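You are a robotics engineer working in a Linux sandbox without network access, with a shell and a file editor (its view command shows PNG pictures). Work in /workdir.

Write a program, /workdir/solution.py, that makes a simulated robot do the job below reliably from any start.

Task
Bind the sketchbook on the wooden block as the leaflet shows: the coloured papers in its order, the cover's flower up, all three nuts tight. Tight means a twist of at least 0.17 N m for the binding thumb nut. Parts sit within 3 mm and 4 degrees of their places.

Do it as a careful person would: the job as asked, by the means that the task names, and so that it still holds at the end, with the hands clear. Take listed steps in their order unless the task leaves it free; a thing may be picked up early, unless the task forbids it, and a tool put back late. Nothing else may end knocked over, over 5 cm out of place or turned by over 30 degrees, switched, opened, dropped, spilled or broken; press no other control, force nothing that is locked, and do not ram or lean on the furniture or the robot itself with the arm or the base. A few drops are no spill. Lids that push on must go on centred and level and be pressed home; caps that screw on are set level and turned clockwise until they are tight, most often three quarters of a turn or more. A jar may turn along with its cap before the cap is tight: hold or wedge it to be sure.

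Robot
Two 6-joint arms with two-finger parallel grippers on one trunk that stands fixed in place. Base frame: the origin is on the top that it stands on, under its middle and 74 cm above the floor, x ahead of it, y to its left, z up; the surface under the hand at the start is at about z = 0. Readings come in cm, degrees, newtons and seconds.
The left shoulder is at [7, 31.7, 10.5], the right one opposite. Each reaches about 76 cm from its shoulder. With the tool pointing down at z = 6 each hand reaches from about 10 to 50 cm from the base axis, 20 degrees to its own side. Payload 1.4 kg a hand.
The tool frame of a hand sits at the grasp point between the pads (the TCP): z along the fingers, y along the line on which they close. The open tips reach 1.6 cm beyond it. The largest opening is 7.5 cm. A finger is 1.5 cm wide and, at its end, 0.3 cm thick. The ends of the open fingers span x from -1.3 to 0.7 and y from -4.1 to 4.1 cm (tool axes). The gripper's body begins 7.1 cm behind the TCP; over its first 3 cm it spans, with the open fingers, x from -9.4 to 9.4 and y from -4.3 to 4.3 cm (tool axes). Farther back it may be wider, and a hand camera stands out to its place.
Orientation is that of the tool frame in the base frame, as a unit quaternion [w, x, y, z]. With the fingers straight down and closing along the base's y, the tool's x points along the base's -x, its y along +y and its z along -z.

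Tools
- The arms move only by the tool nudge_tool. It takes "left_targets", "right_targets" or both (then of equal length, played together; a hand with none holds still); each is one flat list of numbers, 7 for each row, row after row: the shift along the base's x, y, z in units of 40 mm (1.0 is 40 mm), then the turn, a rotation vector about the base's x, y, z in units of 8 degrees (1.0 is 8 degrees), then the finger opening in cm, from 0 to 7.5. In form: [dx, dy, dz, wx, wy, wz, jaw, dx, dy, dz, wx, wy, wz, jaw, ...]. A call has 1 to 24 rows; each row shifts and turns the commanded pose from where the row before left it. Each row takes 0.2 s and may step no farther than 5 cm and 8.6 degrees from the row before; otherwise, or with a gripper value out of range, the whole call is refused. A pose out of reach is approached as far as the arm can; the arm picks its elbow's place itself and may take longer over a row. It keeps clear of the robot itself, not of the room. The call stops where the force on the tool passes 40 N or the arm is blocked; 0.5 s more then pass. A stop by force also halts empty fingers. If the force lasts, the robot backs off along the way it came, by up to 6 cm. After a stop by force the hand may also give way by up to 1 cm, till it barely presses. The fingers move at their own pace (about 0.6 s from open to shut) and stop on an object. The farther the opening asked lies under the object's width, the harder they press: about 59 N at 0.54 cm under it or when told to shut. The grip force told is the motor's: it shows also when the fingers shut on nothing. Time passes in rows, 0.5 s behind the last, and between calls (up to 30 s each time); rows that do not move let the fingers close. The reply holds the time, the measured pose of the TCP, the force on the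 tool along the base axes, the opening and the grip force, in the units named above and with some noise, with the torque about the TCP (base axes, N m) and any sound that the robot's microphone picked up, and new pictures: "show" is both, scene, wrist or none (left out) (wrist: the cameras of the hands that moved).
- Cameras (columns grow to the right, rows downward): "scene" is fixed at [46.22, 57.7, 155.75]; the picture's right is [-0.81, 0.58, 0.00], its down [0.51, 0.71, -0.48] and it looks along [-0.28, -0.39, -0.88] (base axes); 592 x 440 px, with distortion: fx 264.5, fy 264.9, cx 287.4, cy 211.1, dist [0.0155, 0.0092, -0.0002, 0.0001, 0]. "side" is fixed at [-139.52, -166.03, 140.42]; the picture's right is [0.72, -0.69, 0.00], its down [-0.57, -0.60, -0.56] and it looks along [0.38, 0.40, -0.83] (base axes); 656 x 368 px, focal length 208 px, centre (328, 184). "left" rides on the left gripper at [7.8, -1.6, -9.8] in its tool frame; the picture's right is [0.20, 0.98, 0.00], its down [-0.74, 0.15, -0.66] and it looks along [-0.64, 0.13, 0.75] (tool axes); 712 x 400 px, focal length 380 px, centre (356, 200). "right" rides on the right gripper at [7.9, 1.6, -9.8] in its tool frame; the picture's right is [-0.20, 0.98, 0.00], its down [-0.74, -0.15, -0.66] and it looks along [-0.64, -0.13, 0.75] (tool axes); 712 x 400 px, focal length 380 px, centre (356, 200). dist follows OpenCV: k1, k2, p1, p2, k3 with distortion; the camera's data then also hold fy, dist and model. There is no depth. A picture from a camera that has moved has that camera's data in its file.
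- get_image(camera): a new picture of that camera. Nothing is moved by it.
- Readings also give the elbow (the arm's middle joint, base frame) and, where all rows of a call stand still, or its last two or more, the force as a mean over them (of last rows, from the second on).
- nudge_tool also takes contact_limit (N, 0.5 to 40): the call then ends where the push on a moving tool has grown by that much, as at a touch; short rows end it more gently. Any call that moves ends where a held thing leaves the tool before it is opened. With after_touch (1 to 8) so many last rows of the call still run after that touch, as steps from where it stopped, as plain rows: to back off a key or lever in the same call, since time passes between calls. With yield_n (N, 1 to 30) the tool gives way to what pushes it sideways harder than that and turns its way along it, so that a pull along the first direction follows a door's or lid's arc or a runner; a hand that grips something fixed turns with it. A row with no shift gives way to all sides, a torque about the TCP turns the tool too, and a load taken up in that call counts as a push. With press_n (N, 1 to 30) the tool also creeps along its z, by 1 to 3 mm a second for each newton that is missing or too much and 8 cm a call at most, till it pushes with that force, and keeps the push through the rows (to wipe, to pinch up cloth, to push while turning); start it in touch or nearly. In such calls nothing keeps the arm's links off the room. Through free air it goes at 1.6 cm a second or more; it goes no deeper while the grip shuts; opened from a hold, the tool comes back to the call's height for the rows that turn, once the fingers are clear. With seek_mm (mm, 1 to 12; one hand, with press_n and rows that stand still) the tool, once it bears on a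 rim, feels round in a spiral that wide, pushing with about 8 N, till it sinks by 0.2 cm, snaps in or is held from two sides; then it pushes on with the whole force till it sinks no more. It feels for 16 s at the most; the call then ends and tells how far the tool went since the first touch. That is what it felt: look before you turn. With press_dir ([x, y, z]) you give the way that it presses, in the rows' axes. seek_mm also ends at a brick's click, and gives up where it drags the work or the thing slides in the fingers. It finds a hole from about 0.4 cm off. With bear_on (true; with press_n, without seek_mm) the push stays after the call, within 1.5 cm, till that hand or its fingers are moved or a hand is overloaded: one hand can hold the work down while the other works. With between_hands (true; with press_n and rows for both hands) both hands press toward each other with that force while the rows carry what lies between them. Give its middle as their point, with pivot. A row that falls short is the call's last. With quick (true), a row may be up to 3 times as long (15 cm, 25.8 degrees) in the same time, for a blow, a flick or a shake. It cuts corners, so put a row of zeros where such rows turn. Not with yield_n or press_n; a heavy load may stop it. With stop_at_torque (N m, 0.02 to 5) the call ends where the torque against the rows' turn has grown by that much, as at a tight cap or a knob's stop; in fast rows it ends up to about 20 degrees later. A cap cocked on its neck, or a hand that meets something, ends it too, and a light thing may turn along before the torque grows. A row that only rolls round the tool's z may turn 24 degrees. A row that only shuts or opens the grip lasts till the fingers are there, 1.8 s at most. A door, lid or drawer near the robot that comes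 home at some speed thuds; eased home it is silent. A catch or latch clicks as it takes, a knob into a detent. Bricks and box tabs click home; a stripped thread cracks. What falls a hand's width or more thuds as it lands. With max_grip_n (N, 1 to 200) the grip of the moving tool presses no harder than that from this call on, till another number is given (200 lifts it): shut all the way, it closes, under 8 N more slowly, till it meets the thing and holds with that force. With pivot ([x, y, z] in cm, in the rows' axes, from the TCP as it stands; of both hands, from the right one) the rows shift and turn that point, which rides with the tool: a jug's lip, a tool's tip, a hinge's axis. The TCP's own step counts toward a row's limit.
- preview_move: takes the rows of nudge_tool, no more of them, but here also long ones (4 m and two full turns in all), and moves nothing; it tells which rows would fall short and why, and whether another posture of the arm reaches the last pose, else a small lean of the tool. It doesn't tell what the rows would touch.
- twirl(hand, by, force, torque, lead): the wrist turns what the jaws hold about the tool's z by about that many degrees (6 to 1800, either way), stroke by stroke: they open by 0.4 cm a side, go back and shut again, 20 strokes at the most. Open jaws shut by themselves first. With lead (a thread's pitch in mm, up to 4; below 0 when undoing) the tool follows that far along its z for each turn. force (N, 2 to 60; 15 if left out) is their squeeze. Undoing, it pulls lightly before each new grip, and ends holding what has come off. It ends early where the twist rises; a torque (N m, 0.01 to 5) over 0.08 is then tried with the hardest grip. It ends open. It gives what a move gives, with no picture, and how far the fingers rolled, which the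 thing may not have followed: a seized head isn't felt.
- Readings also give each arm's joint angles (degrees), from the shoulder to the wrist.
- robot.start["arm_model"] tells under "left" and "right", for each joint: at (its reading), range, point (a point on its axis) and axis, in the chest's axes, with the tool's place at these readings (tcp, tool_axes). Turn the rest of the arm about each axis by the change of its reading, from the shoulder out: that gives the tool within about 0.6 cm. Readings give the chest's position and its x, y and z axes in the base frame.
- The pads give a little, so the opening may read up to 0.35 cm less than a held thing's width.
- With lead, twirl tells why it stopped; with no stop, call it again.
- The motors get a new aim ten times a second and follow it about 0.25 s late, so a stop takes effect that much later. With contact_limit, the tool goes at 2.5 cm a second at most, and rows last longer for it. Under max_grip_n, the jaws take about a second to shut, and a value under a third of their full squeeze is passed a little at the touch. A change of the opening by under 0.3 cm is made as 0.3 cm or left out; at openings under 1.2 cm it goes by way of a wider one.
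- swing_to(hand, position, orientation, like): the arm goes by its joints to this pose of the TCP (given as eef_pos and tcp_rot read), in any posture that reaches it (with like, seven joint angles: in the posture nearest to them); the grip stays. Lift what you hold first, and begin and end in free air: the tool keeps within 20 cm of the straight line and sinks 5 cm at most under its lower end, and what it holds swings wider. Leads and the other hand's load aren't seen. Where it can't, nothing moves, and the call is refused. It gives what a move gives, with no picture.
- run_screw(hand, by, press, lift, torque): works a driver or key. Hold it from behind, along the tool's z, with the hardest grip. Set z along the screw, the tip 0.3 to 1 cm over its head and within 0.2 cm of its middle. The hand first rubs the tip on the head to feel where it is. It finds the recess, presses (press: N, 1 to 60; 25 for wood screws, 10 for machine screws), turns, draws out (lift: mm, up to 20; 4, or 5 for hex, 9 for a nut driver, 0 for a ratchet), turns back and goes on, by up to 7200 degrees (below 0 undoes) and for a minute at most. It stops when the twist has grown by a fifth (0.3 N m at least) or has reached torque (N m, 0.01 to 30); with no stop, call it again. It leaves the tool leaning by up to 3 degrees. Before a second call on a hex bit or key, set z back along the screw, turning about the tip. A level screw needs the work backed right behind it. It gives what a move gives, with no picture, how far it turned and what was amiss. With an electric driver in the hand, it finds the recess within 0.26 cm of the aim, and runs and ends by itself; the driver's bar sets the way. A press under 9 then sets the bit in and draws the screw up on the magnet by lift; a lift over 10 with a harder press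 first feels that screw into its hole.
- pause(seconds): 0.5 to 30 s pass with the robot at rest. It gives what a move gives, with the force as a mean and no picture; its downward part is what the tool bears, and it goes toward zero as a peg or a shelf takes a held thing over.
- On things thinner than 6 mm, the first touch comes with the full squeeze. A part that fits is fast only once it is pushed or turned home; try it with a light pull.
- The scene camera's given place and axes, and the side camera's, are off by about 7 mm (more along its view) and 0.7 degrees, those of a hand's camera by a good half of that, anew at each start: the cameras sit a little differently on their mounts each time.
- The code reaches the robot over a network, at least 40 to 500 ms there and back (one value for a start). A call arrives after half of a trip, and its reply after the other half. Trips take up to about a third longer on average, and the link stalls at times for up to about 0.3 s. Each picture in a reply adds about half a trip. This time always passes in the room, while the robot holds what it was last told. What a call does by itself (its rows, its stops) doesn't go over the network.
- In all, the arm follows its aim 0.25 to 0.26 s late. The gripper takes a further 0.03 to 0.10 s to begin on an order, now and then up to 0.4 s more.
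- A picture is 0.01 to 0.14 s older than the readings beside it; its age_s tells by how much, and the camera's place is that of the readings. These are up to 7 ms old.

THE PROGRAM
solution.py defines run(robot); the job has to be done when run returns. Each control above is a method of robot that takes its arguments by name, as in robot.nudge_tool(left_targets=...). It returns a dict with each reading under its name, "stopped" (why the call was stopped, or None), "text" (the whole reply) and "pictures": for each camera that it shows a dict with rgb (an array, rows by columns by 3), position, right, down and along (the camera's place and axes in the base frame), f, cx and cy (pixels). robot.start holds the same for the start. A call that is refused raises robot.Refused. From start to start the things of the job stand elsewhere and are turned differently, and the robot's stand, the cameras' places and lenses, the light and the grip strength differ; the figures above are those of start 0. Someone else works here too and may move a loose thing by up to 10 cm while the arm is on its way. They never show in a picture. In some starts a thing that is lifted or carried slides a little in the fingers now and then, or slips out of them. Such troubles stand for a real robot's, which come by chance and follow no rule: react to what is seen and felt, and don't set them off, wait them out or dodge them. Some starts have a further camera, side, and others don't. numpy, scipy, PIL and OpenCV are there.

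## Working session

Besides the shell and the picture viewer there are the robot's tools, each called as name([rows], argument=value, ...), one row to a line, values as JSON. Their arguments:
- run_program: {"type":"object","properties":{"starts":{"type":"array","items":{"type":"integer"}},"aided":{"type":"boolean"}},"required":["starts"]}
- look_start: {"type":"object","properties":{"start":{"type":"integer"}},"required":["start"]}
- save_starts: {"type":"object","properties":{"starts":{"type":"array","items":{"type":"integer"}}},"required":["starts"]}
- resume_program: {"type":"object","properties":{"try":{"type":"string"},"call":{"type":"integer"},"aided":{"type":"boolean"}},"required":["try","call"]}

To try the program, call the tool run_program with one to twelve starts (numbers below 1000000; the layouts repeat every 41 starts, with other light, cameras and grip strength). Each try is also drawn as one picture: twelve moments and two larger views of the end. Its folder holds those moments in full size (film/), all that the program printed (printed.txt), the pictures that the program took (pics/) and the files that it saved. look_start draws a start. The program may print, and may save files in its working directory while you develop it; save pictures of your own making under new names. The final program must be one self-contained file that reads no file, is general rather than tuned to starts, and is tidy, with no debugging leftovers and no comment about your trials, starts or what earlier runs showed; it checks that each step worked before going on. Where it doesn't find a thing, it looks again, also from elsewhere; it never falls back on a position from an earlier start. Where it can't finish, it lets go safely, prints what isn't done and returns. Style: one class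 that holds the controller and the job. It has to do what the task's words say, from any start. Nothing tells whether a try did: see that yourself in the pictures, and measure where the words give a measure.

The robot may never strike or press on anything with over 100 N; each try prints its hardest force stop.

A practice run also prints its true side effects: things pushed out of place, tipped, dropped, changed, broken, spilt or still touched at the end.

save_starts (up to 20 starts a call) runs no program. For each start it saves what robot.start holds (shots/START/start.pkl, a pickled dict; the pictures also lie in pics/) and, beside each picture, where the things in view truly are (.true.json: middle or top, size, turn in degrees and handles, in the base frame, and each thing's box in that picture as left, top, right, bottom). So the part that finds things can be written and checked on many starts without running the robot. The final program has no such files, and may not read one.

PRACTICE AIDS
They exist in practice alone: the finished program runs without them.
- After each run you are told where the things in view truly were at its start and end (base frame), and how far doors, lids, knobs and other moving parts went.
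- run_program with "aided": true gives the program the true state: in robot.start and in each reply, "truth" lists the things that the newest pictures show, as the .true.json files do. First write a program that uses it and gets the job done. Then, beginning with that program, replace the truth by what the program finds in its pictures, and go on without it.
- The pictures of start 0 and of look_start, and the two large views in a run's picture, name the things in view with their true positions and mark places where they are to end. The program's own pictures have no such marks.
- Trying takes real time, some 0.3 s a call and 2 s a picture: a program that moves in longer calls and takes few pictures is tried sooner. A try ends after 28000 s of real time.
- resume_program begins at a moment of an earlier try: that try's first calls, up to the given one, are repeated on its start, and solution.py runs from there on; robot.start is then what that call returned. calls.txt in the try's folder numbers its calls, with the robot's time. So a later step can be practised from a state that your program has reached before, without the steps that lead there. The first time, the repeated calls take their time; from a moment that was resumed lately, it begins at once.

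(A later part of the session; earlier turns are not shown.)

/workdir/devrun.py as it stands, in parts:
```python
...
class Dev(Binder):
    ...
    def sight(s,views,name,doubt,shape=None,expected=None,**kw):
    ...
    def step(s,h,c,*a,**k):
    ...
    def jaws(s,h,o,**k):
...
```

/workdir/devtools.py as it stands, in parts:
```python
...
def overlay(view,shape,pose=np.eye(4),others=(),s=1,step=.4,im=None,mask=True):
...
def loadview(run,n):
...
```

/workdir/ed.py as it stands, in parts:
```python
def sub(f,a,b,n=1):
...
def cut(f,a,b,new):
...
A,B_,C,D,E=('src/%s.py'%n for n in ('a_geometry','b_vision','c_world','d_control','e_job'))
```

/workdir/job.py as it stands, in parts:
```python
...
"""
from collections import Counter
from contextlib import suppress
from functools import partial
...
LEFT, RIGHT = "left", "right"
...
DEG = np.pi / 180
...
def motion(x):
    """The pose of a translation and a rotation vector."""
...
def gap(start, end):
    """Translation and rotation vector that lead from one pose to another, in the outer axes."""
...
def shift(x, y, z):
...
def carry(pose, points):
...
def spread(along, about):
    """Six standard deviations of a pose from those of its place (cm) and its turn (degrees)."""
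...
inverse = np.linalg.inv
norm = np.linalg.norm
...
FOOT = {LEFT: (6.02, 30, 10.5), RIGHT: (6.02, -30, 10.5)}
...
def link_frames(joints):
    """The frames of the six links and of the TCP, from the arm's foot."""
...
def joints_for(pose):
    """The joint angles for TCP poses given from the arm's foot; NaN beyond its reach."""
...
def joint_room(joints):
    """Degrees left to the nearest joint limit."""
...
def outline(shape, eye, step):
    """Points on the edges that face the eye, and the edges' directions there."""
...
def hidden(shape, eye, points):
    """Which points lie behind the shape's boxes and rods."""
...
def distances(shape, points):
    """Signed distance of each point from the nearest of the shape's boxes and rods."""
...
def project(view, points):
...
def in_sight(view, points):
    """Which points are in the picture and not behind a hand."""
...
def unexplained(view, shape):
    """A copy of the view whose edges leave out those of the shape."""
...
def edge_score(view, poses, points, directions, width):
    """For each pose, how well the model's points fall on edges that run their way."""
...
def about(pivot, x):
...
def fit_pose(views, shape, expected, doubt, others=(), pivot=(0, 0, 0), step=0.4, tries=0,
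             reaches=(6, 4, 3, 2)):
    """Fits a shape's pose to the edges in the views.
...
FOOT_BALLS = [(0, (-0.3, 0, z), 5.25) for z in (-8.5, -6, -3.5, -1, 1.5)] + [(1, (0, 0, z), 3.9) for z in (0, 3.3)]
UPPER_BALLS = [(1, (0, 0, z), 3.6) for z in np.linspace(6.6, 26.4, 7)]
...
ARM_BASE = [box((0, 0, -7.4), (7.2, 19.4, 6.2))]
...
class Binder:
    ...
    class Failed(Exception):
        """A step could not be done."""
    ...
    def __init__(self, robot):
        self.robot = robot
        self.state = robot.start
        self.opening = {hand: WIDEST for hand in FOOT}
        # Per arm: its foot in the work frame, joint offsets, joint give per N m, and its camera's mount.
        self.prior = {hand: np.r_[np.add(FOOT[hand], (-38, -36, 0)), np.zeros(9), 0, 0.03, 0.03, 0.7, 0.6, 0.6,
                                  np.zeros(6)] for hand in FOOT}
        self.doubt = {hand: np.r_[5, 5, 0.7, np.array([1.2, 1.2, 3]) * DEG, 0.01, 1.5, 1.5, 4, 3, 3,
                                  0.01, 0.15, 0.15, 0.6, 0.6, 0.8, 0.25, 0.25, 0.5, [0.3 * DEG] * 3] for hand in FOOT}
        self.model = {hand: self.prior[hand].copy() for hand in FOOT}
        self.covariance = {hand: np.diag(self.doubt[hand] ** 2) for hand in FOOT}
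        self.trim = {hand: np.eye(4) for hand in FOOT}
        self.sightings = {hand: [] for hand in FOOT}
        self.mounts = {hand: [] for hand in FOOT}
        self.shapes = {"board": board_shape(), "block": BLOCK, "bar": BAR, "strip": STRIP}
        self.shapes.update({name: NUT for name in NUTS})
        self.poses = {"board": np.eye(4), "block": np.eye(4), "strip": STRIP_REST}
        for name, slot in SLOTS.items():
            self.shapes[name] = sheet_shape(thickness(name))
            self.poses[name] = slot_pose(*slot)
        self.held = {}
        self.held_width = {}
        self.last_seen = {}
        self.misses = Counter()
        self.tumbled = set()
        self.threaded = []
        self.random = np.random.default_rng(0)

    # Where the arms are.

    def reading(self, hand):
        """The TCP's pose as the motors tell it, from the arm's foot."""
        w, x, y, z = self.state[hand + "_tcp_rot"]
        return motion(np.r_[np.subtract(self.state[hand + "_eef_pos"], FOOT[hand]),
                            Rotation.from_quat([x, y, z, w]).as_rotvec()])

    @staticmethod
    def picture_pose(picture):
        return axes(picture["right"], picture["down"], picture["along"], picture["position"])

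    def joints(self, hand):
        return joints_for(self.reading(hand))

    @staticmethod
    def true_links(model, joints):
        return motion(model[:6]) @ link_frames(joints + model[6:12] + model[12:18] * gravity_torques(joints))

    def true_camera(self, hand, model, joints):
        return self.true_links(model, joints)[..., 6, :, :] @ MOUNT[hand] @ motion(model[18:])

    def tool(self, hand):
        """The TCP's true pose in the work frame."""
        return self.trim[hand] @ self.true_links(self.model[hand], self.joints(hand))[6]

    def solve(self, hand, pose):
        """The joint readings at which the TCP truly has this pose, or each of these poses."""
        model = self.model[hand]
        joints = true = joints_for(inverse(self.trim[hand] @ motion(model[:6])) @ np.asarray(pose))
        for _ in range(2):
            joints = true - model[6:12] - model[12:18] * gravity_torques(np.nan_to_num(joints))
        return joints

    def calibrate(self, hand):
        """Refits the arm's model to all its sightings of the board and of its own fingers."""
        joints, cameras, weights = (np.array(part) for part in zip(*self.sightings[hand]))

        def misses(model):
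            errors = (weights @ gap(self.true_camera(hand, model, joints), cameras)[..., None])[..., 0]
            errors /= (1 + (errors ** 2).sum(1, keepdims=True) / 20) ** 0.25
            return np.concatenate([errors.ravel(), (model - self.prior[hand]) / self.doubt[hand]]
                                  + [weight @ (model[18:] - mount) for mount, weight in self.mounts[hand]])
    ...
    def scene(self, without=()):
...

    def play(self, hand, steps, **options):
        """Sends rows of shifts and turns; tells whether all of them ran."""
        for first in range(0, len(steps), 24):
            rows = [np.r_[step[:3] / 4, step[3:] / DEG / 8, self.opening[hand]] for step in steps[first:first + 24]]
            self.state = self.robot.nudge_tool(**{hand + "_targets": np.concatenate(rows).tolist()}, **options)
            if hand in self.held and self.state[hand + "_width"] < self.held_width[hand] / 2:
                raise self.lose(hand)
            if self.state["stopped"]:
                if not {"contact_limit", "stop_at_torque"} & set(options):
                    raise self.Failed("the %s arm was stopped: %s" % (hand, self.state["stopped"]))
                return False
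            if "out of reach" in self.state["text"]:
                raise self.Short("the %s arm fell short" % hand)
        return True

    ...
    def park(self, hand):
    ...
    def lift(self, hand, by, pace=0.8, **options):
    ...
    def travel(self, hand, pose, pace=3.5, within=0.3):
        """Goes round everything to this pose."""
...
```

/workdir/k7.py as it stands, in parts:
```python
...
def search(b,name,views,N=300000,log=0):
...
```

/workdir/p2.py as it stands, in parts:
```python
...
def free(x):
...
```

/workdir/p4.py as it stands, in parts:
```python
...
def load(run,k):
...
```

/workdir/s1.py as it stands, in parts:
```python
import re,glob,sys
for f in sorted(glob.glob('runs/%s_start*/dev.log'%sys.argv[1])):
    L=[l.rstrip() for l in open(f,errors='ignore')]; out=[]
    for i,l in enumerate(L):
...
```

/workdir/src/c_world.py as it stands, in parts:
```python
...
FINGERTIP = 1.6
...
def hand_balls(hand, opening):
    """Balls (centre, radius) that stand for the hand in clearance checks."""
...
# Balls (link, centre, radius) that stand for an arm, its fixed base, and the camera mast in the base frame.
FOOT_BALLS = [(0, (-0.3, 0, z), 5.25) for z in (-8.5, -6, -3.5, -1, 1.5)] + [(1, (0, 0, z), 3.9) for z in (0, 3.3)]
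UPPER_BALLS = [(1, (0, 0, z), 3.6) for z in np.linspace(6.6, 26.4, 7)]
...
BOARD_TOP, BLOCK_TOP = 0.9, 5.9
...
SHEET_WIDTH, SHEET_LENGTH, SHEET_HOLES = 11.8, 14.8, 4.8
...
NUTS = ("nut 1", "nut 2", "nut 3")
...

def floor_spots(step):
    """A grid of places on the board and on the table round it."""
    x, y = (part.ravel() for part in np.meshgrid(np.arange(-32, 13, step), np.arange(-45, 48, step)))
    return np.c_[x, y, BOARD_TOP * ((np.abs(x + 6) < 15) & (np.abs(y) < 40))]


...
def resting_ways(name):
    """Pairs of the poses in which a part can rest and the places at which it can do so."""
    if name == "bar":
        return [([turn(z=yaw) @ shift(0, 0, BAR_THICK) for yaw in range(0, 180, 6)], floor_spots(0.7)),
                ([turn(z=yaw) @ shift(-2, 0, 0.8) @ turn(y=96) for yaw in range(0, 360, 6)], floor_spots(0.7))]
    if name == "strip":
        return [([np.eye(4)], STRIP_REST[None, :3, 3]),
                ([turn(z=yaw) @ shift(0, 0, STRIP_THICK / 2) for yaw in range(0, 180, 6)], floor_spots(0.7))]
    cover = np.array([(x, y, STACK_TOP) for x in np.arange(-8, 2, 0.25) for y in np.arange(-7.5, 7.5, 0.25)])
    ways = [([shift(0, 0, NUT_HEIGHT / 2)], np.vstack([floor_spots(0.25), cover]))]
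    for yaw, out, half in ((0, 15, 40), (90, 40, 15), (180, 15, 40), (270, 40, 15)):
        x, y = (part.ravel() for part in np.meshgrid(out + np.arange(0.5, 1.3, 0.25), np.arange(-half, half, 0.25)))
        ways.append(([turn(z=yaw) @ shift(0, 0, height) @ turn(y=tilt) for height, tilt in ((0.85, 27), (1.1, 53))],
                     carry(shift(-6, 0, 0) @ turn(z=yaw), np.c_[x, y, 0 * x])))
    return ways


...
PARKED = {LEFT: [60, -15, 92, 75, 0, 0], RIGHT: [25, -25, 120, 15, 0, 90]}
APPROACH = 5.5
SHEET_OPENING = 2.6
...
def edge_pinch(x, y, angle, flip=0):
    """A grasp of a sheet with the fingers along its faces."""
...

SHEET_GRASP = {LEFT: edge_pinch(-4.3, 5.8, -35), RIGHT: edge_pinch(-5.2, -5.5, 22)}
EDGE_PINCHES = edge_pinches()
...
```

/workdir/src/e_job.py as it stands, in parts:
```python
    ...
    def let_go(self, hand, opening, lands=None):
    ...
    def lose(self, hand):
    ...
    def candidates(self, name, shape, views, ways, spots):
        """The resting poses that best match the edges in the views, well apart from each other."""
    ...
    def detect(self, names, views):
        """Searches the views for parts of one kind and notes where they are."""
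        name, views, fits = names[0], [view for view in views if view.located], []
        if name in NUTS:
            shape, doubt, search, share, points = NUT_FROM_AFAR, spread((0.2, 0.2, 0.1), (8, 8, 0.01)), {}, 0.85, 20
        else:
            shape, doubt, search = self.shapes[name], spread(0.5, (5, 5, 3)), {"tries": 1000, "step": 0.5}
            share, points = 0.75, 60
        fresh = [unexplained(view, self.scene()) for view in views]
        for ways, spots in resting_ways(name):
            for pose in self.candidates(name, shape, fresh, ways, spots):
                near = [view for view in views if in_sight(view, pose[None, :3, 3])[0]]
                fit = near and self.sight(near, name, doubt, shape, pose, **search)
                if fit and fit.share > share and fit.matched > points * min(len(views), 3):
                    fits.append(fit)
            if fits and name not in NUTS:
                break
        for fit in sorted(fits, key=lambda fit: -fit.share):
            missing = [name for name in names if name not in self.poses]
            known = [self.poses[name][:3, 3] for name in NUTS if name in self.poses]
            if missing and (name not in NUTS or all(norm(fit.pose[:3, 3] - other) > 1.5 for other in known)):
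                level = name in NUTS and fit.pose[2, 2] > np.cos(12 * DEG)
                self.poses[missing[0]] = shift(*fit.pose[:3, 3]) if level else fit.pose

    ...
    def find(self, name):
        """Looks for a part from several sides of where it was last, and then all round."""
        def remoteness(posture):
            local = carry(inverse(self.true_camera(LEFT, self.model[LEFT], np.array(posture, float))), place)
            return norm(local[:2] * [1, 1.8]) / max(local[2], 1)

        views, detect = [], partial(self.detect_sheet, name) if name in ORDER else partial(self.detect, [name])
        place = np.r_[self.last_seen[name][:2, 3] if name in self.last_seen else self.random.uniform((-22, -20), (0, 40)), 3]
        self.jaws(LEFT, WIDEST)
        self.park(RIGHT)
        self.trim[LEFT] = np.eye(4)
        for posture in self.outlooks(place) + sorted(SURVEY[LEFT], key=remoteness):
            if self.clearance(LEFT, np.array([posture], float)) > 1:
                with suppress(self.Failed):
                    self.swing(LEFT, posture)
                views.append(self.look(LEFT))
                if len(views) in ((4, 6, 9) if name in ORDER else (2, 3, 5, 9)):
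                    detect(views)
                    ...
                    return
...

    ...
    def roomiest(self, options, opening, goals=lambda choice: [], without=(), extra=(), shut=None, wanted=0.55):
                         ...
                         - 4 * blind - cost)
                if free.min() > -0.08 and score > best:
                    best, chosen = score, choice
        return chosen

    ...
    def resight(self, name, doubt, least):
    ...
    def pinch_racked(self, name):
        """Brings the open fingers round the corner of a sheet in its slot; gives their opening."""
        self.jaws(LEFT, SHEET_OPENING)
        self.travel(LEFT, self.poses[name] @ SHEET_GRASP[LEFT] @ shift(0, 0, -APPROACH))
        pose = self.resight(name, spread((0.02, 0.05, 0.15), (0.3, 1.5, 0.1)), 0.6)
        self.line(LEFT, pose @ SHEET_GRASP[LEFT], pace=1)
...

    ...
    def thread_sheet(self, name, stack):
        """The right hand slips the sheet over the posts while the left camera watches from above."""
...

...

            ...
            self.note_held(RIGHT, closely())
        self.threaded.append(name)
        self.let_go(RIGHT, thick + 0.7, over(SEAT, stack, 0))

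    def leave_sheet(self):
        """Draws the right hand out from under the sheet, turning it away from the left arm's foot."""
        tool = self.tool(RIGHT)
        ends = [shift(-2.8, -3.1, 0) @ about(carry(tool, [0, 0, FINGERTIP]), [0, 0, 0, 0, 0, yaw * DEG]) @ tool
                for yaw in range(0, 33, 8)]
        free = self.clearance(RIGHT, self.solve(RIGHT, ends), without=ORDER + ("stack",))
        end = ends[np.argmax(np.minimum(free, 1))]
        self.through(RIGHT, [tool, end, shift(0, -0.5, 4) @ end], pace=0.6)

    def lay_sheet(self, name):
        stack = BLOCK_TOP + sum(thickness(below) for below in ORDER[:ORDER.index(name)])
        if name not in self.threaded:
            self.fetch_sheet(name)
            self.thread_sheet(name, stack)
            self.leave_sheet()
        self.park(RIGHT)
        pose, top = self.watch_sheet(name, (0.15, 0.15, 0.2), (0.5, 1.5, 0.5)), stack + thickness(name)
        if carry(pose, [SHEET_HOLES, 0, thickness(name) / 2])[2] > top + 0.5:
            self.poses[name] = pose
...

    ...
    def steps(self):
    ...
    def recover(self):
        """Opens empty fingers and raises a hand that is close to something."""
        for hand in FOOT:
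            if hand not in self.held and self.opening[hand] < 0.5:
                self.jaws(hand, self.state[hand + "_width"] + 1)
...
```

```bash
cd /workdir; grep -E "detect|TROUBLE" runs/025_start115/dev.log | cut -c1-260 | head -30; cat devtools.py; cat src/b_vision.py | sed -n 95,303p
```

```text
 25 detect 12 11s [('bar', '[-20.34 30.73 1.37 | 0.41 -0.20 74.65]')]  truth [-20.3  30.7   3.5] y-16 t0
 25 detect 12 4s [('nut 1', '[-21.76 -7.29 1.04 | 67.76 13.17 -161.61]'), ('nut 2', None), ('nut 3', None)] 
 52 TROUBLE the bar slipped out of the left hand
 58 detect 2 3s [('bar', '[-20.22 30.76 1.37 | 0.17 -0.17 74.27]')]  truth [-20.2  30.7   3.5] y-16 t0
633 detect 2 1s [('nut 2', '[10.22 26.74 0.60 | 0.00 0.00 0.00]')]  truth [10.2 26.7  0.6] y61 t0
666 TROUBLE the left arm was stopped: stopped in row 5 (left hand): the held thing left the tool; the commanded pose is now the measured one
667 TROUBLE the nut 2 slipped out of the left hand
673 detect 2 1s [('nut 2', '[-16.77 15.28 1.45 | 0.00 0.00 0.00]')]  truth [-16.8  15.2   1.5] y62 t0
780 detect 2 1s [('nut 3', None)] 
782 detect 3 1s [('nut 3', None)] 
788 detect 5 2s [('nut 3', None)]  truth [ 2.8  5.1 10.5] y-6 t0 [ 2.8 -0.1 10.5] y-49 t0
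796 detect 9 2s [('nut 3', None)] 
810 detect 15 4s [('nut 3', None)]  truth [-20.9 -31.1   1.5] y18 t0
810 TROUBLE the nut 3 was not found
817 detect 2 1s [('nut 3', None)] 
819 detect 3 1s [('nut 3', None)]  truth [ 2.8  5.1 10.5] y-6 t0 [ 2.8 -0.1 10.5] y-49 t0
823 detect 5 2s [('nut 3', None)] 
832 detect 9 2s [('nut 3', None)]  truth [ 2.8  5.1 10.5] y-6 t0 [ 2.8 -0.1 10.5] y-49 t0
844 detect 14 4s [('nut 3', None)]  truth [-20.9 -31.1   1.5] y18 t0
844 TROUBLE the nut 3 was not found
850 detect 2 1s [('nut 3', '[9.86 5.57 1.12 | -0.60 42.56 0.31]')] 
850 TROUBLE there is no way to grasp the nut 3
855 detect 2 1s [('nut 3', None)]  truth [ 2.8  5.1 10.5] y-6 t0 [ 2.8 -0.1 10.5] y-49 t0
857 detect 3 1s [('nut 3', None)]  truth [ 2.8  5.1 10.5] y-6 t0 [ 2.8 -0.1 10.5] y-49 t0
861 detect 5 2s [('nut 3', None)]  truth [ 2.8  5.1 10.5] y-6 t0 [ 2.8 -0.1 10.5] y-49 t0
871 detect 9 3s [('nut 3', None)]  truth [ 2.8  5.1 10.5] y-6 t0 [ 2.8 -0.1 10.5] y-49 t0
882 detect 14 3s [('nut 3', None)] 
882 TROUBLE the nut 3 was not found
888 detect 2 1s [('nut 3', None)]  truth [ 2.8  5.1 10.5] y-6 t0 [ 2.8 -0.1 10.5] y-49 t0
891 detect 3 1s [('nut 3', None)]  truth [ 2.8  5.1 10.5] y-6 t0 [ 2.8 -0.1 10.5] y-49 t0
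import job, numpy as np, cv2
from job import *
np.set_printoptions(precision=2,suppress=True,linewidth=170)
def f6(x): return '[%s | %s]'%(' '.join('%.2f'%v for v in x[:3]),' '.join('%.2f'%v for v in x[3:]/DEG))
def overlay(view,shape,pose=np.eye(4),others=(),s=1,step=.4,im=None,mask=True):
    if im is None:
        im=(255*(view.rgb[:,:,::-1]/255.)**.75).astype(np.uint8)
        if mask: im[view.free==0]=im[view.free==0]*[1,.75,.75]+[0,0,0]
        im=cv2.resize(im,None,fx=s,fy=s,interpolation=cv2.INTER_CUBIC)
    P,D=seen_edges(view,shape,pose,list(others),step)
    if len(P):
        u,n,_=edge_geometry(view,pose,P,D,np.zeros(3)); o,w=nearby_edges(view,u,n,2); g=((np.abs(o)<1)&(w>.2)).any(1)
        for p,k in zip(u,g): cv2.circle(im,(int((p[0]+.5)*s),int((p[1]+.5)*s)),1 if s>1 else 1,(0,255,0) if k else (0,0,255),-1)
    return im
class Fake:
    def __init__(s,start): s.start=start; s.pic=None
    def get_image(s,camera): return {'pictures':{camera:s.pic}}
import pickle,glob
def loadview(run,n):
    d=pickle.load(open('/workdir/runs/%s/views/%04d.pkl'%(run,n),'rb')); v=SimpleNamespace(**d['view'])
    v.rgb=cv2.imread(picfile(run,n))[:,:,::-1].copy()
    v.image=cv2.GaussianBlur(v.rgb.astype(np.float32),(0,0),.6); v.distances=None; v.free=np.unpackbits(d['free']).reshape(400,712); v.poses=d['poses']; v.truth=d['truth']; v.model=d['model']
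    return v

import os
def picfile(run,n):
    R='/workdir/runs/%s/'%run; vs=sorted(int(f[:4]) for f in os.listdir(R+'views'))
    ps=sorted((f for f in os.listdir(R+'pics') if f.endswith('png') and not f.startswith('000')),key=lambda f:int(f.split('_')[0]))
    ps=ps[len(ps)-len(vs):] if len(ps)>len(vs) else ps
    return R+'pics/'+ps[vs.index(n)]
def pixels(view, local):
    return local[..., :2] / np.maximum(local[..., 2:], 0.5) * view.focal + view.centre


def project(view, points):
    return pixels(view, carry(inverse(view.camera), points))


def on_level(view, spots, height):
    """Where the rays through these pixels meet a level plane."""
    flat = (np.asarray(spots, float) - view.centre) / view.focal
    rays = np.concatenate([flat, np.ones(flat.shape[:-1] + (1,))], -1) @ view.camera[:3, :3].T
    return view.camera[:3, 3] + rays * ((height - view.camera[2, 3]) / rays[..., 2:])


def lookup(image, spots, border=cv2.BORDER_REPLICATE):
    flat = spots.reshape(-1, spots.shape[-2], 2).astype(np.float32)
    values = cv2.remap(image, flat, None, cv2.INTER_LINEAR, borderMode=border)
    return values.reshape(spots.shape[:-1] + image.shape[2:])


def in_sight(view, points):
    """Which points are in the picture and not behind a hand."""
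    spots = np.round(project(view, points)).astype(int)
    height, width = view.free.shape
    return view.free[spots[..., 1].clip(0, height - 1), spots[..., 0].clip(0, width - 1)] > 0


def seen_edges(view, shape, pose, others, step, framed=True):
    eye = view.camera[:3, 3]
    points, directions = outline(shape, carry(inverse(pose), eye), step)
    world = carry(pose, points)
    keep = in_sight(view, world) if framed else np.ones(len(points), bool)
    keep[keep] = ~hidden(placed(pose, shape) + others, eye, world[keep])
    return points[keep], directions[keep]


def edge_geometry(view, pose, points, directions, pivot):
    """Pixels and normals of model edges, and how they shift with a small motion about the pivot."""
    into = inverse(view.camera) @ pose
    local = carry(into, points)
    spots = pixels(view, local)
    along = pixels(view, local + 0.01 * directions @ into[:3, :3].T) - spots
    normals = along[:, ::-1] * [-1, 1] / (norm(along, axis=1)[:, None] + 1e-12)
    depth = np.maximum(local[:, 2:], 0.5)
    slope = np.c_[normals, -(normals * local[:, :2] / depth).sum(1)] * view.focal / depth @ into[:3, :3]
    return spots, normals, np.c_[slope, np.cross(points - pivot, slope)]


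def nearby_edges(view, spots, normals, reach):
    """Offsets and weights of the three strongest edges along each normal."""
    across, along = np.arange(-reach - 2, reach + 2.1, 0.5), np.arange(-2, 2.1, 1)
    grid = (spots[:, None, None] + along[:, None, None] * (normals[:, ::-1] * [1, -1])[:, None, None]
            + across[:, None] * normals[:, None, None])
    profile = lookup(view.image, grid).mean(1)
    rise = profile[:, 3:] - profile[:, :-3]
    slope = norm(rise, axis=2)
    contrast = norm(rise / (profile[:, 3:] + profile[:, :-3] + 50) * 2, axis=2)[:, 1:-1]
    before, here, after = slope[:, :-2], slope[:, 1:-1], slope[:, 2:]
    peaks = np.where((here >= before) & (here > after), contrast, 0)
    offsets = across[1:-4] + 0.75 + 0.25 * (before - after) / np.minimum(before - 2 * here + after, -1e-6)
    best = np.argsort(-peaks, 1)[:, :3]
    weights = np.clip((np.take_along_axis(peaks, best, 1) - 0.03) / 0.1, 0, 1)
    return np.take_along_axis(offsets, best, 1), weights


def edge_distances(view, known=np.nan):
    """For eight directions, each pixel's distance from an edge that runs that way and is not a known one."""
    if view.distances is None:
        smooth = cv2.GaussianBlur(view.image, (0, 0), 0.8)
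        dx, dy = cv2.Sobel(smooth, -1, 1, 0) / 8, cv2.Sobel(smooth, -1, 0, 1) / 8
        grain = np.percentile(np.hypot(dx, dy).max(2), 25)
        dx, dy = (slope / np.maximum(smooth + 25, 130 * grain) for slope in (dx, dy))
        angle = np.arctan2(2 * (dx * dy).sum(2), (dx * dx - dy * dy).sum(2)) / 2 + np.pi / 2
        edges = cv2.Canny((dx * 2000).astype(np.int16), (dy * 2000).astype(np.int16), 35, 60, L2gradient=True)
        edges = (edges > 0) & (view.free > 0) & ~(np.abs(np.sin(angle - known)) < 0.25)
        view.distances = np.array([
            cv2.distanceTransform(np.uint8(~(edges & (np.abs(np.sin(angle - k * np.pi / 8)) < 0.3))), cv2.DIST_L2, 3)
            for k in range(8)]).clip(0, 60).astype(np.uint8)
    return view.distances


def unexplained(view, shape):
    """A copy of the view whose edges leave out those of the shape."""
    spots, normals, _ = edge_geometry(view, np.eye(4), *seen_edges(view, shape, np.eye(4), [], 0.25), 0)
    known = np.full(view.free.shape, np.nan, np.float32)
    for (column, row), (x, y) in zip(np.round(spots), normals):
        cv2.circle(known, (int(column), int(row)), 3, float(np.arctan2(x, -y)), -1)
    copy = SimpleNamespace(**{**vars(view), "distances": None})
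    edge_distances(copy, known)
    return copy


def edge_cells(view, poses, points, directions):
    """For each pose, the direction, row and column of the model's edge points in the picture."""
    into = (inverse(view.camera) @ poses).astype(np.float32)
    spots = pixels(view, carry(into, points.astype(np.float32)))
    along = pixels(view, carry(into, (points + 0.1 * directions).astype(np.float32))) - spots
    return (np.round(np.arctan2(along[..., 1], along[..., 0]) * 8 / np.pi).astype(int) % 8,
            np.round(spots[..., 1]).clip(0, view.free.shape[0] - 1).astype(int),
            np.round(spots[..., 0]).clip(0, view.free.shape[1] - 1).astype(int))


def edge_score(view, poses, points, directions, width):
    """For each pose, how well the model's points fall on edges that run their way."""
    way, row, column = edge_cells(view, poses, points, directions)
    near = np.maximum(0, 1 - edge_distances(view)[way, row, column] / width)
    return ((near - 0.3) * (view.free[row, column] > 0)).sum(-1)


def about(pivot, x):
    return shift(*pivot) @ motion(x) @ shift(*-pivot)


def search_pose(views, shape, pose, covariance, others, pivot, step, count):
    """The best of many poses drawn round the expected one, narrowed down in rounds."""
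    random = np.random.default_rng(0)
    models, slopes = [], []
    for view in views:
        points, directions = seen_edges(view, shape, pose, others, step, framed=False)
        spots, _, slope = edge_geometry(view, pose, points, directions, pivot)
        leeway = 2 * np.sqrt(((slope @ covariance) * slope).sum(1))[:, None]
        near = np.flatnonzero((np.abs(spots - view.centre) < view.centre + np.minimum(leeway, 120)).all(1))
        near = random.permutation(near)[:300]
        models.append((view, points[near], directions[near]))
        slopes.append(slope[near])
    slopes = np.vstack(slopes)
    if len(slopes) < 8:
        return pose
    tries = random.multivariate_normal(np.zeros(6), covariance, count)
    for width in (16, 11, 8, 6, 4):
        score = np.concatenate([sum(edge_score(view, pose @ about(pivot, part), points, directions, width)
                                    for view, points, directions in models)
                                for part in np.array_split(tries, len(tries) // 1000 + 1)])
        best = tries[np.argsort(-score)[:count // 200 + 8]]
        jitter = inverse(inverse(covariance) + slopes.T @ slopes / len(slopes) / (0.17 * width) ** 2)
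        tries = np.repeat(best, 40, 0) + random.multivariate_normal(np.zeros(6), jitter, 40 * len(best))
        tries[::40] = best
    return pose @ about(pivot, best[0])


def search_anywhere(views, shape, poses):
    """Narrows poses from all over down to the few, well apart, whose edges stand out most in the views."""
    random = np.random.default_rng(0)
    points, directions = outline(shape, np.array([0, 0, 40.0]), 3.5)
    for width, keep, jitter in ((22, 1500, 1), (16, 600, 0.7), (11, 300, 0.45), (8, 150, 0.3), (5, 150, 0.15), (4, 999, 0)):
        score = np.zeros(len(poses))
        for view in views:
            near = np.maximum(0, 1 - edge_distances(view) / np.float32(width))
            worth = np.array([(plane - cv2.blur(plane, (61, 61)) - 0.1) * view.free for plane in near])
            score += np.concatenate([worth[edge_cells(view, part, points, directions)].sum(-1)
                                     for part in np.array_split(poses, len(poses) // 2000 + 1)])
        poses = poses[np.argsort(-score)]
        _, firsts = np.unique(np.round(gap(np.eye(4), poses[:20 * keep]) / spread(jitter + 0.1, 9 * jitter + 1)),
                              return_index=True, axis=0)
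        poses = poses[np.sort(firsts)[:keep]]
        if jitter:
            steps = random.normal(0, spread(jitter, 7 * jitter), (keep, 40, 6)) * (np.arange(40) > 0)[:, None]
            poses = (poses[:, None] @ motion(steps)).reshape(-1, 4, 4)
    return apart(poses, 6)


def apart(poses, count):
    """The first few of these poses that are at different places."""
    kept = []
    for pose in poses:
        if len(kept) < count and all(norm(pose[:3, 3] - other[:3, 3]) > 1.5 for other in kept):
            kept.append(pose)
    return kept


def fit_pose(views, shape, expected, doubt, others=(), pivot=(0, 0, 0), step=0.4, tries=0,
             reaches=(6, 4, 3, 2)):
    """Fits a shape's pose to the edges in the views.

    doubt is the spread or covariance of the expected pose, in the shape's axes and about the pivot.
    Gives the pose, its information matrix, and the number and share of edge points that matched.
    """
    covariance = np.diag(doubt ** 2) if doubt.ndim == 1 else doubt
    pivot, others, prior = np.array(pivot, float), list(others), inverse(covariance)
    pose = search_pose(views, shape, expected, covariance, others, pivot, step, tries) if tries else expected
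    for reach in reaches:
        matches = []
        for view in views:
            points, directions = seen_edges(view, shape, pose, others, step)
            if len(points):
                spots, normals, _ = edge_geometry(view, pose, points, directions, pivot)
                offsets, weights = nearby_edges(view, spots, normals, reach)
                matches.append((view, points, directions, spots, normals, offsets, weights))
        if not matches:
            return SimpleNamespace(pose=pose, information=np.zeros((6, 6)), matched=0, share=0)
        for round_ in range(6):
            scale = max(0.5, reach / (1.5 + 0.7 * round_))
            information, pull, trust = np.zeros((6, 6)), np.zeros(6), []
            for view, points, directions, spots, normals, offsets, weights in matches:
                now, _, slope = edge_geometry(view, pose, points, directions, pivot)
                misses = offsets - ((now - spots) * normals).sum(1)[:, None]
                votes = weights * np.exp(-0.5 * (misses / scale) ** 2)
                votes /= votes.sum(1)[:, None] + 0.1
                information += slope.T @ (slope * votes.sum(1)[:, None]) / scale ** 2
                pull += slope.T @ (votes * misses).sum(1) / scale ** 2
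                trust.append(votes.sum(1))
            moved = gap(np.eye(4), shift(*-pivot) @ inverse(expected) @ pose @ shift(*pivot))
            worth = 1 / (1 + sum(part.sum() for part in trust) / INDEPENDENT_EDGES)
            pose = pose @ about(pivot, np.linalg.solve(worth * information + prior, worth * pull - prior @ moved))
    good = np.concatenate(trust) > 0.5
    return SimpleNamespace(pose=pose, information=information, matched=good.sum(), share=good.mean())
```

```bash
cd /workdir; cat > n1.py <<'EOF'
from p4 import *
import os
run='025_start115'; P=np.array([-20.9,-31.1,1.5])
ns=[int(f[:4]) for f in sorted(os.listdir('runs/%s/views'%run))]
s=load(run,-1); tiles=[]
for n in ns:
    if not(n<26 or 775<n<845): continue
    v=loadview(run,n)
    if v.hand!=LEFT or not in_sight(v,P[None])[0]: continue
    u=project(v,P); sc=s.scene(['nut 3']) 
    f=fit_pose([v],NUT_FROM_AFAR,shift(*P),spread((0.2,0.2,0.1),(8,8,0.01)),sc,step=.25)
    print(n,u.round(),'d %.0f'%norm(v.camera[:3,3]-P),v.camera[:3,3].round(),v.located,'%.2f %d'%(f.share,f.matched),f6(gap(shift(*P),f.pose)))
    im=cv2.copyMakeBorder(overlay(v,NUT_FROM_AFAR,f.pose,sc,s=4,step=.4),120,120,120,120,0); x,y=(u*4).astype(int); t=im[y:y+240,x:x+240].copy(); cv2.putText(t,str(n),(3,15),0,.5,(0,255,255)); tiles.append(t)
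cv2.imwrite('n1.png',np.hstack(tiles[:7]))
EOF
python3 n1.py
```

```text
3 [661.  89.] d 50 [-4. -6. 42.] True 0.98 59 [-0.00 -0.00 0.00 | 2.65 -2.22 0.00]
15 [520. 115.] d 44 [ -8. -19.  42.] True 0.98 58 [-0.04 0.00 -0.04 | 1.24 -2.65 0.01]
17 [561. 106.] d 38 [-11. -33.  38.] True 0.92 54 [-0.00 -0.04 -0.00 | -1.15 -3.46 0.01]
800 [659.  89.] d 50 [-4. -6. 42.] True 0.98 59 [-0.03 0.01 0.01 | 2.95 -1.86 0.00]
808 [570.  94.] d 38 [-11. -32.  38.] True 0.90 53 [-0.02 -0.04 -0.03 | 0.01 -2.95 0.01]
810 [522. 123.] d 44 [ -8. -20.  42.] True 0.93 55 [0.01 -0.01 -0.02 | 0.38 -5.03 0.01]
836 [663.  89.] d 50 [-4. -6. 42.] True 1.00 60 [-0.03 0.00 0.00 | 2.76 -1.83 0.00]
842 [569.  93.] d 38 [-11. -32.  38.] True 0.95 56 [-0.02 -0.02 -0.01 | 1.41 -3.03 0.01]
844 [524. 119.] d 44 [ -8. -19.  41.] True 0.97 57 [-0.01 -0.02 -0.03 | -0.49 -4.60 0.00]
```

View /workdir/n1.png

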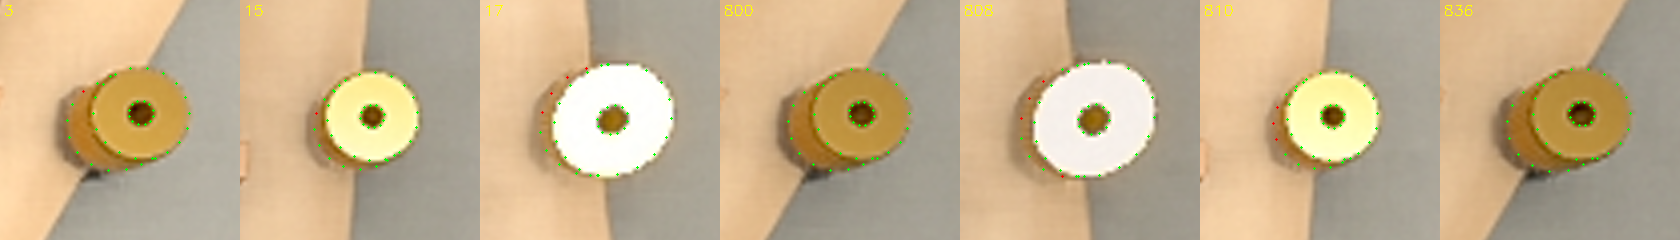

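```bash
cd /workdir; cat > n2.py <<'EOF'
from p4 import *
import os
run='025_start115'; P=np.array([-20.9,-31.1,1.5])
ns=[int(f[:4]) for f in sorted(os.listdir('runs/%s/views'%run))]
s=load(run,0); views=[loadview(run,n) for n in ns if n<26]; views=[v for v in views if v.located]
print(s.poses.keys())
for n in NUTS: s.poses.pop(n,None)
fresh=[unexplained(v,s.scene()) for v in views]
for ways,spots in resting_ways('nut 1'):
    print('way')
    for pose in s.candidates('nut 1',NUT_FROM_AFAR,fresh,ways,spots):
        near=[v for v in views if in_sight(v,pose[None,:3,3])[0]]
        f=near and s.sight(near,'nut 1',spread((0.2,0.2,0.1),(8,8,0.01)),NUT_FROM_AFAR,pose)
        if f and f.share>.6: print(pose[:3,3],len(near),'%.2f %d'%(f.share,f.matched),f6(gap(np.eye(4),f.pose)))
sc=s.scene(['nut 1']); print(distances(sc[1:],np.array([P+[0,0,.4]])))
for v in fresh:
    if in_sight(v,P[None])[0]:
        pts,dr=outline(NUT_FROM_AFAR,np.array([0,0,40.]),1.5); print(len(pts),edge_score(v,shift(*P)[None],pts,dr,4)/len(pts),hidden(sc[1:],v.camera[:3,3],P[None]+[0,0,.4]))
EOF
python3 n2.py; grep -E "truly, at the start" -m1 runs/025_start115/printed.txt | cut -c1-100;  grep -E "nut 1" runs/025_start115/dev.log | head -12 | cut -c1-200
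```

```text
dict_keys(['board', 'block', 'strip', 'blue paper', 'back cover', 'brown paper', 'yellow paper', 'front cover', 'green paper', 'white paper', 'pink paper', 'bar', 'nut 1'])
way
[-21.25 -31.5    0.6 ] 3 0.74 107 [-21.16 -31.25 0.86 | -12.14 4.60 -0.01]
[-22.   -7.    0.6] 2 0.73 71 [-21.74 -7.11 0.39 | 6.06 -14.03 0.00]
way
[  9.5  -16.75   0.85] 4 0.63 113 [9.60 -16.99 0.90 | -0.98 27.15 0.24]
way
way
[-21.75  -7.25   1.1 ] 2 0.97 117 [-21.76 -7.29 1.04 | 67.76 13.17 -161.61]
way
[3.02]
24 [0.69] [False]
24 [0.66] [False]
24 [0.59] [False]
 25 detect 12 4s [('nut 1', '[-21.76 -7.29 1.04 | 67.76 13.17 -161.61]'), ('nut 2', None), ('nut 3', None)] 
 88 sight nut 1 0.90 64 at [-21.69 -7.27 0.86 | 0.81 -46.69 23.27] d [0.08 0.02 -0.17 | 0.03 -0.13 -0.00] truth [-21.8  -7.3   1. ] y158 t48
 91 sight nut 1 0.88 61 at [-21.68 -7.27 0.87 | 0.72 -46.78 23.23] d [0.01 -0.00 0.01 | -0.04 -0.10 -0.07] truth [-21.8  -7.3   1. ] y158 t48
101 sight nut 1 0.98 44 at [-17.00 8.97 4.84 | 12.13 -0.25 159.84] d [0.02 -0.08 0.05 | -1.53 -1.01 0.20] truth [-16.9   9.    4.9] y-57 t10
107 sight nut 1 1.00 47 at [-17.01 8.98 1.47 | -0.59 0.83 160.00] d [-0.01 -0.02 -0.03 | -0.65 -0.31 0.00] truth [-17.1   9.1   1.5] y-57 t0
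536 sight nut 1 0.99 71 at [-16.96 9.00 1.40 | -0.52 -0.31 -20.00] d [0.06 0.02 -0.08 | 0.08 0.10 -0.00] truth [10.2 26.7  0.6] y61 t0 [-17.1   9.1   1.5] y-57 t0
538 sight nut 1 0.97 70 at [-16.97 9.02 1.43 | -0.42 -0.29 -20.00] d [-0.02 0.02 0.04 | 0.10 -0.00 0.00] truth [-17.1   9.1   1.5] y-57 t0
548 sight nut 1 1.00 44 at [2.74 -0.44 13.37 | 0.09 -1.18 40.91] d [-0.06 -0.21 0.14 | 0.94 -1.07 0.01] truth [10.2 26.7  0.6] y61 t0 [ 2.6 -0.4 13.3] y7 t1
550 sight nut 1 1.00 44 at [2.69 -0.23 12.30 | 0.63 -0.64 39.82] d [-0.02 -0.03 -0.01 | 0.24 -0.09 0.00] truth [10.2 26.7  0.6] y61 t0 [ 2.6 -0.2 12.2] y6 t1
551 sight nut 1 0.98 43 at [2.69 -0.23 12.30 | 0.64 -0.62 39.82] d [-0.00 -0.00 -0.00 | 0.00 0.00 0.00] truth [10.2 26.7  0.6] y61 t0 [ 2.6 -0.2 12.2] y6 t1
553 sight nut 1 1.00 44 at [2.72 0.03 11.39 | 0.10 0.30 39.88] d [-0.01 0.03 -0.02 | -0.00 0.03 0.00] truth [10.2 26.7  0.6] y61 t0 [ 2.6  0.  11.3] y6 t1
555 sight nut 1 0.98 43 at [2.82 0.02 11.62 | 0.08 0.06 39.86] d [0.03 0.03 0.06 | -0.02 -0.03 0.00] truth [10.2 26.7  0.6] y61 t0 [ 2.7  0.1 11.5] y6 t0
```

```bash
cd /workdir; cat > n3.py <<'EOF'
from p4 import *
import os,re,glob
tiles=[]
for run,ns,x in [('025_start115',(848,850),(9.86,5.57,1.12,-.6,42.56,.31))]:
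  s=load(run,-1)
  for n in ns:
    v=loadview(run,n); P=motion(np.r_[x[:3],np.array(x[3:])*DEG]); u=project(v,P[:3,3]); sc=s.scene(['nut 3'])
    f=fit_pose([v],NUT_FROM_AFAR,P,spread((0.2,0.2,0.1),(8,8,0.01)),sc,step=.25); print(n,u,f.share,f.matched)
    im=cv2.copyMakeBorder(overlay(v,NUT_FROM_AFAR,P,sc,s=4,step=.4),200,200,200,200,0); a,b=(u*4).astype(int); t=im[b:b+400,a:a+400].copy(); tiles.append(t)
cv2.imwrite('n1.png',np.hstack([t for t in tiles if t.shape==(400,400,3)]))
EOF
python3 n3.py; grep -h "detect" runs/02[25]_*/dev.log | grep -oE "'nut .', '\[(9|10)\.[^]]*\]" | sort | uniq | head -20
```

```text
848 [395.73 319.46] 0.9166666666666666 55
850 [514.37 332.73] 0 0
'nut 2', '[10.20 19.31 1.10 | -0.87 33.24 0.21]
'nut 2', '[10.22 26.74 0.60 | 0.00 0.00 0.00]
'nut 3', '[9.86 5.57 1.12 | -0.60 42.56 0.31]
```

View /workdir/n1.png

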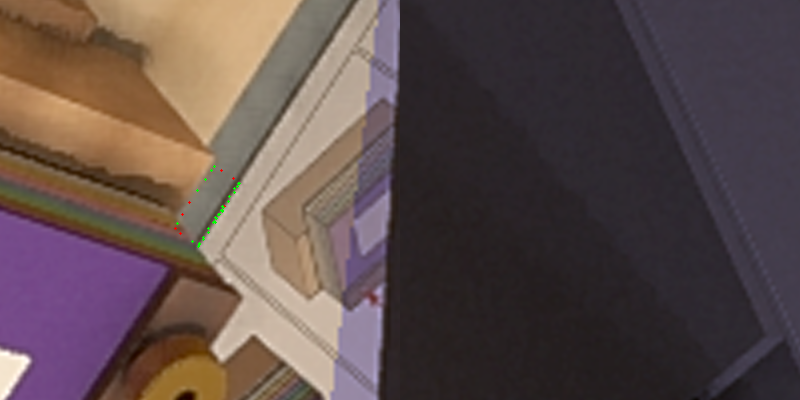

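```bash
cd /workdir; cp -r src src_v6; cat > p9.py <<'EOF'
from devtools import *
import pickle
D=pickle.load(open('runs/023_start82/self_left.pkl','rb'))
J=np.array([j for j,_ in D]); bad=np.array(['meet' in t for _,t in D]); ok=np.array(['every row' in t for _,t in D]); k=bad|ok; J=J[k]; bad=bad[k]
extra=[]
for q,b in (([39,-36,140,76,-5,71],2.5),([39,-35,140,74,-4,61],1.0),([39,-38,140,73,4,-33],0)):
    extra.append(joints_for(link_frames(np.array(q,float))[6]@shift(0,0,b)))
J=np.vstack([J,extra]); bad=np.r_[bad,[True]*3]
L=link_frames(J); hb=hand_balls(LEFT,4.0); c=carry(L[:,6],hb[:,:3])
def dist(balls):
    inner=np.concatenate([carry(L[:,l],[p]) for l,p,_ in balls],1); ri=np.array([r for *_,r in balls])
    return (norm(c[:,:,None]-inner[:,None],axis=-1)-hb[:,3][None,:,None]-ri).min((1,2))
rest=np.minimum(dist(FOOT_BALLS[:5]+UPPER_BALLS),(distances(ARM_BASE,c.reshape(-1,3)).reshape(len(J),-1)-hb[:,3]).min(1))
print(len(J),bad.sum()); res=[]
for r in (3.3,3.6,3.9,4.2,4.5,4.8):
  for a in (0,1,2,3):
    for r2 in (3.6,3.9,4.3):
      o=np.minimum(rest,dist([(1,(0,y,0),r) for y in (-a,0,a)]+[(1,(0,0,3.3),r2)]))
      res.append((((o>.45)&bad).sum()*3+((o<.45)&~bad).sum(),r,a,r2,((o>.45)&bad).sum(),((o<.45)&~bad).sum(),o[-3:].round(1)))
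for x in sorted(res,key=lambda x:x[0])[:8]+[x for x in res if x[1:4]==(3.9,0,3.9)]: print(x)
EOF
python3 p9.py
```

```text
703 446
(np.int64(73), 4.5, 0, 3.6, np.int64(1), np.int64(70), array([-0.1,  0.2,  0.4]))
(np.int64(74), 4.2, 0, 3.6, np.int64(5), np.int64(59), array([0.2, 0.5, 0.7]))
(np.int64(74), 4.5, 0, 3.9, np.int64(1), np.int64(71), array([-0.1,  0.2,  0.4]))
(np.int64(75), 4.2, 0, 3.9, np.int64(5), np.int64(60), array([0.2, 0.5, 0.7]))
(np.int64(76), 3.9, 1, 3.6, np.int64(5), np.int64(61), array([0.2, 0.7, 0.9]))
(np.int64(77), 3.9, 1, 3.9, np.int64(5), np.int64(62), array([0.2, 0.7, 0.9]))
(np.int64(78), 4.5, 0, 4.3, np.int64(1), np.int64(75), array([-0.1,  0.2,  0.4]))
(np.int64(79), 3.9, 0, 3.6, np.int64(8), np.int64(55), array([0.5, 0.8, 1. ]))
(np.int64(80), 3.9, 0, 3.9, np.int64(8), np.int64(56), array([0.5, 0.8, 1. ]))
```

```bash
cd /workdir; cat ed.py; cat > e1.py <<'EOF'
from ed import *
sub(C,'''FOOT_BALLS = [(0, (-0.3, 0, z), 5.25) for z in (-8.5, -6, -3.5, -1, 1.5)] + [(1, (0, 0, z), 3.9) for z in (0, 3.3)]''',
'''FOOT_BALLS = ([(0, (-0.3, 0, z), 5.25) for z in (-8.5, -6, -3.5, -1, 1.5)]
              + [(1, (0, 0, 0), 4.5), (1, (0, 0, 3.3), 3.9)])''')
sub(C,'''def floor_spots(step):
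    """A grid of places on the board and on the table round it."""
    x, y = (part.ravel() for part in np.meshgrid(np.arange(-32, 13, step), np.arange(-45, 48, step)))
    return np.c_[x, y, BOARD_TOP * ((np.abs(x + 6) < 15) & (np.abs(y) < 40))]
''','''def floor_spots(step, apart_from_board=0):
    """A grid of places on the board and on the table round it."""
    x, y = (part.ravel() for part in np.meshgrid(np.arange(-32, 13, step), np.arange(-45, 48, step)))
    outside = np.maximum(np.abs(x + 6) - 15, np.abs(y) - 40)
    return np.c_[x, y, BOARD_TOP * (outside <= 0)][(outside <= 0) | (outside > apart_from_board)]
''')
sub(C,'np.vstack([floor_spots(0.25), cover])','np.vstack([floor_spots(0.25, 0.8), cover])')
sub(C,'RIGHT: edge_pinch(-5.2, -5.5, 22)','RIGHT: edge_pinch(-4.5, -6.3, 22)')
sub(E,'''                near = [view for view in views if in_sight(view, pose[None, :3, 3])[0]]
''','''                near = [view for view in views if in_sight(view, pose[None, :3, 3])[0]
                        and (name not in NUTS or slant(view, pose) < 70)]
''')
sub(B_,'''def seen_edges(''','''def slant(view, pose):
    """The angle between a pose's z axis and the line from it to the camera."""
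    eye = carry(inverse(pose), view.camera[:3, 3])
    return np.arccos(eye[2] / norm(eye)) / DEG


def seen_edges(''')
sub(E,'''        place = np.r_[self.last_seen[name][:2, 3] if name in self.last_seen else self.random.uniform((-22, -20), (0, 40)), 3]
''','''        guess = self.random.uniform((-22, -32), (4, 40))
        place = np.r_[self.last_seen[name][:2, 3] if name in self.last_seen else guess, 3]
''')
# preview
sub(D,'''    def play(self, hand, steps, **options):
        """Sends rows of shifts and turns; tells whether all of them ran."""
        for first in range(0, len(steps), 24):
            rows = [np.r_[step[:3] / 4, step[3:] / DEG / 8, self.opening[hand]] for step in steps[first:first + 24]]
            self.state = self.robot.nudge_tool(**{hand + "_targets": np.concatenate(rows).tolist()}, **options)
            if hand in self.held and self.state[hand + "_width"] < self.held_width[hand] / 2:
                raise self.lose(hand)
''','''    @staticmethod
    def targets(hand, steps, opening):
        rows = [np.r_[step[:3] / 4, step[3:] / DEG / 8, opening] for step in steps]
        return {hand + "_targets": np.concatenate(rows).tolist()}

    def meets_itself(self, joints, opening):
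        """Asks the robot whether the left arm, coming from above, would meet it in one of these postures."""
        start = self.joints(LEFT)
        corners = [start, *np.where([1, 0, 0, 0, 1, 1], [start, joints[0]], PARKED[LEFT]), joints[0]]
        way = np.vstack([np.linspace(a, b, 5, endpoint=False) for a, b in zip(corners, corners[1:])] + [joints])
        tools = link_frames(way)[:, 6]
        tools[-len(joints):, :2, 3] *= 0.975
        with suppress(self.robot.Refused):
            text = self.robot.preview_move(**self.targets(LEFT, gap(tools[:-1], tools[1:]), opening))["text"]
            short = re.search(r"(\\d+) \\(row \\d+: the arm would meet", text)
            return bool(short) and int(short[1]) >= len(way) - len(joints)
        return False

    def play(self, hand, steps, **options):
        """Sends rows of shifts and turns; tells whether all of them ran."""
        for first in range(0, len(steps), 24):
            rows = self.targets(hand, steps[first:first + 24], self.opening[hand])
            self.state = self.robot.nudge_tool(**rows, **options)
            if hand in self.held and (self.state[hand + "_width"] < self.held_width[hand] / 2
                                      or "left the tool" in self.state["text"]):
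                raise self.lose(hand)
''')
sub(A,'from collections import Counter\n','import re\nfrom collections import Counter\n')
sub(E,'''                if free.min() > -0.08 and score > best:
''','''                if free.min() > -0.08 and score > best and not self.meets_itself(joints[[3, 2, 1, 4]], opening):
''')
sub(E,'''        self.jaws(LEFT, SHEET_OPENING)
        self.travel(LEFT, self.poses[name] @ SHEET_GRASP[LEFT] @ shift(0, 0, -APPROACH))
        pose = self.resight(name, spread((0.02''','''        above = self.poses[name] @ SHEET_GRASP[LEFT] @ shift(0, 0, -APPROACH)
        leaning = about(above[:3, 3], np.arange(13)[:, None] * [0, 0, 0, 0, -DEG, 0]) @ above
        self.jaws(LEFT, SHEET_OPENING)
        self.travel(LEFT, leaning[np.argmax(np.minimum(joint_room(self.solve(LEFT, leaning)), 10))])
        pose = self.resight(name, spread((0.02''')
cut(E,'    def leave_sheet(self):','    def lay_sheet(self, name):','''    def leave_sheet(self):
        """Draws the right fingers out sideways from a sheet on the posts, and raises them."""
        for ahead in (0, 0.4, 0.8):
            y = carry(self.tool(RIGHT), [0.7, 0, FINGERTIP])[1] + SHEET_LENGTH / 2
            with suppress(self.Short):
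                self.step(RIGHT, np.array([ahead, -y - 0.9, 0, 0, 0, 0]), pace=0.6)
                self.under_sheet = False
                return self.lift(RIGHT, 4)
        raise self.Failed("the right hand did not get out from under the sheet")

''')
sub(E,'''        self.threaded.append(name)
        self.let_go(RIGHT, thick + 0.7''','''        self.threaded.append(name)
        self.under_sheet = True
        self.let_go(RIGHT, thick + 0.7''')
sub(E,'''            self.thread_sheet(name, stack)
            self.leave_sheet()
        self.park(RIGHT)
''','''            self.thread_sheet(name, stack)
        if self.under_sheet:
            self.leave_sheet()
        self.park(RIGHT)
''')
sub(D,'''        self.threaded = []
''','''        self.threaded = []
        self.under_sheet = False
''')
sub(E,'''        for hand in FOOT:
            if hand not in self.held and self.opening[hand] < 0.5:''','''        for hand in [LEFT] if self.under_sheet else FOOT:
            if hand not in self.held and self.opening[hand] < 0.5:''')
EOF
python3 e1.py && sh build.sh && grep -n "def leave_sheet" -A14 src/e_job.py
```

```text
def sub(f,a,b,n=1):
    s=open(f).read(); assert s.count(a)>=1,(f,a); open(f,'w').write(s.replace(a,b,n))
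def cut(f,a,b,new):
    s=open(f).read(); i=s.index(a); j=s.index(b,i) if b else len(s); open(f,'w').write(s[:i]+new+s[j:])
A,B_,C,D,E=('src/%s.py'%n for n in ('a_geometry','b_vision','c_world','d_control','e_job'))
578:    def leave_sheet(self):
579-        """Draws the right fingers out sideways from a sheet on the posts, and raises them."""
580-        for ahead in (0, 0.4, 0.8):
581-            y = carry(self.tool(RIGHT), [0.7, 0, FINGERTIP])[1] + SHEET_LENGTH / 2
582-            with suppress(self.Short):
583-                self.step(RIGHT, np.array([ahead, -y - 0.9, 0, 0, 0, 0]), pace=0.6)
584-                self.under_sheet = False
585-                return self.lift(RIGHT, 4)
586-        raise self.Failed("the right hand did not get out from under the sheet")
587-
588-    def lay_sheet(self, name):
589-        stack = BLOCK_TOP + sum(thickness(below) for below in ORDER[:ORDER.index(name)])
590-        if name not in self.threaded:
591-            self.fetch_sheet(name)
592-            self.thread_sheet(name, stack)
```

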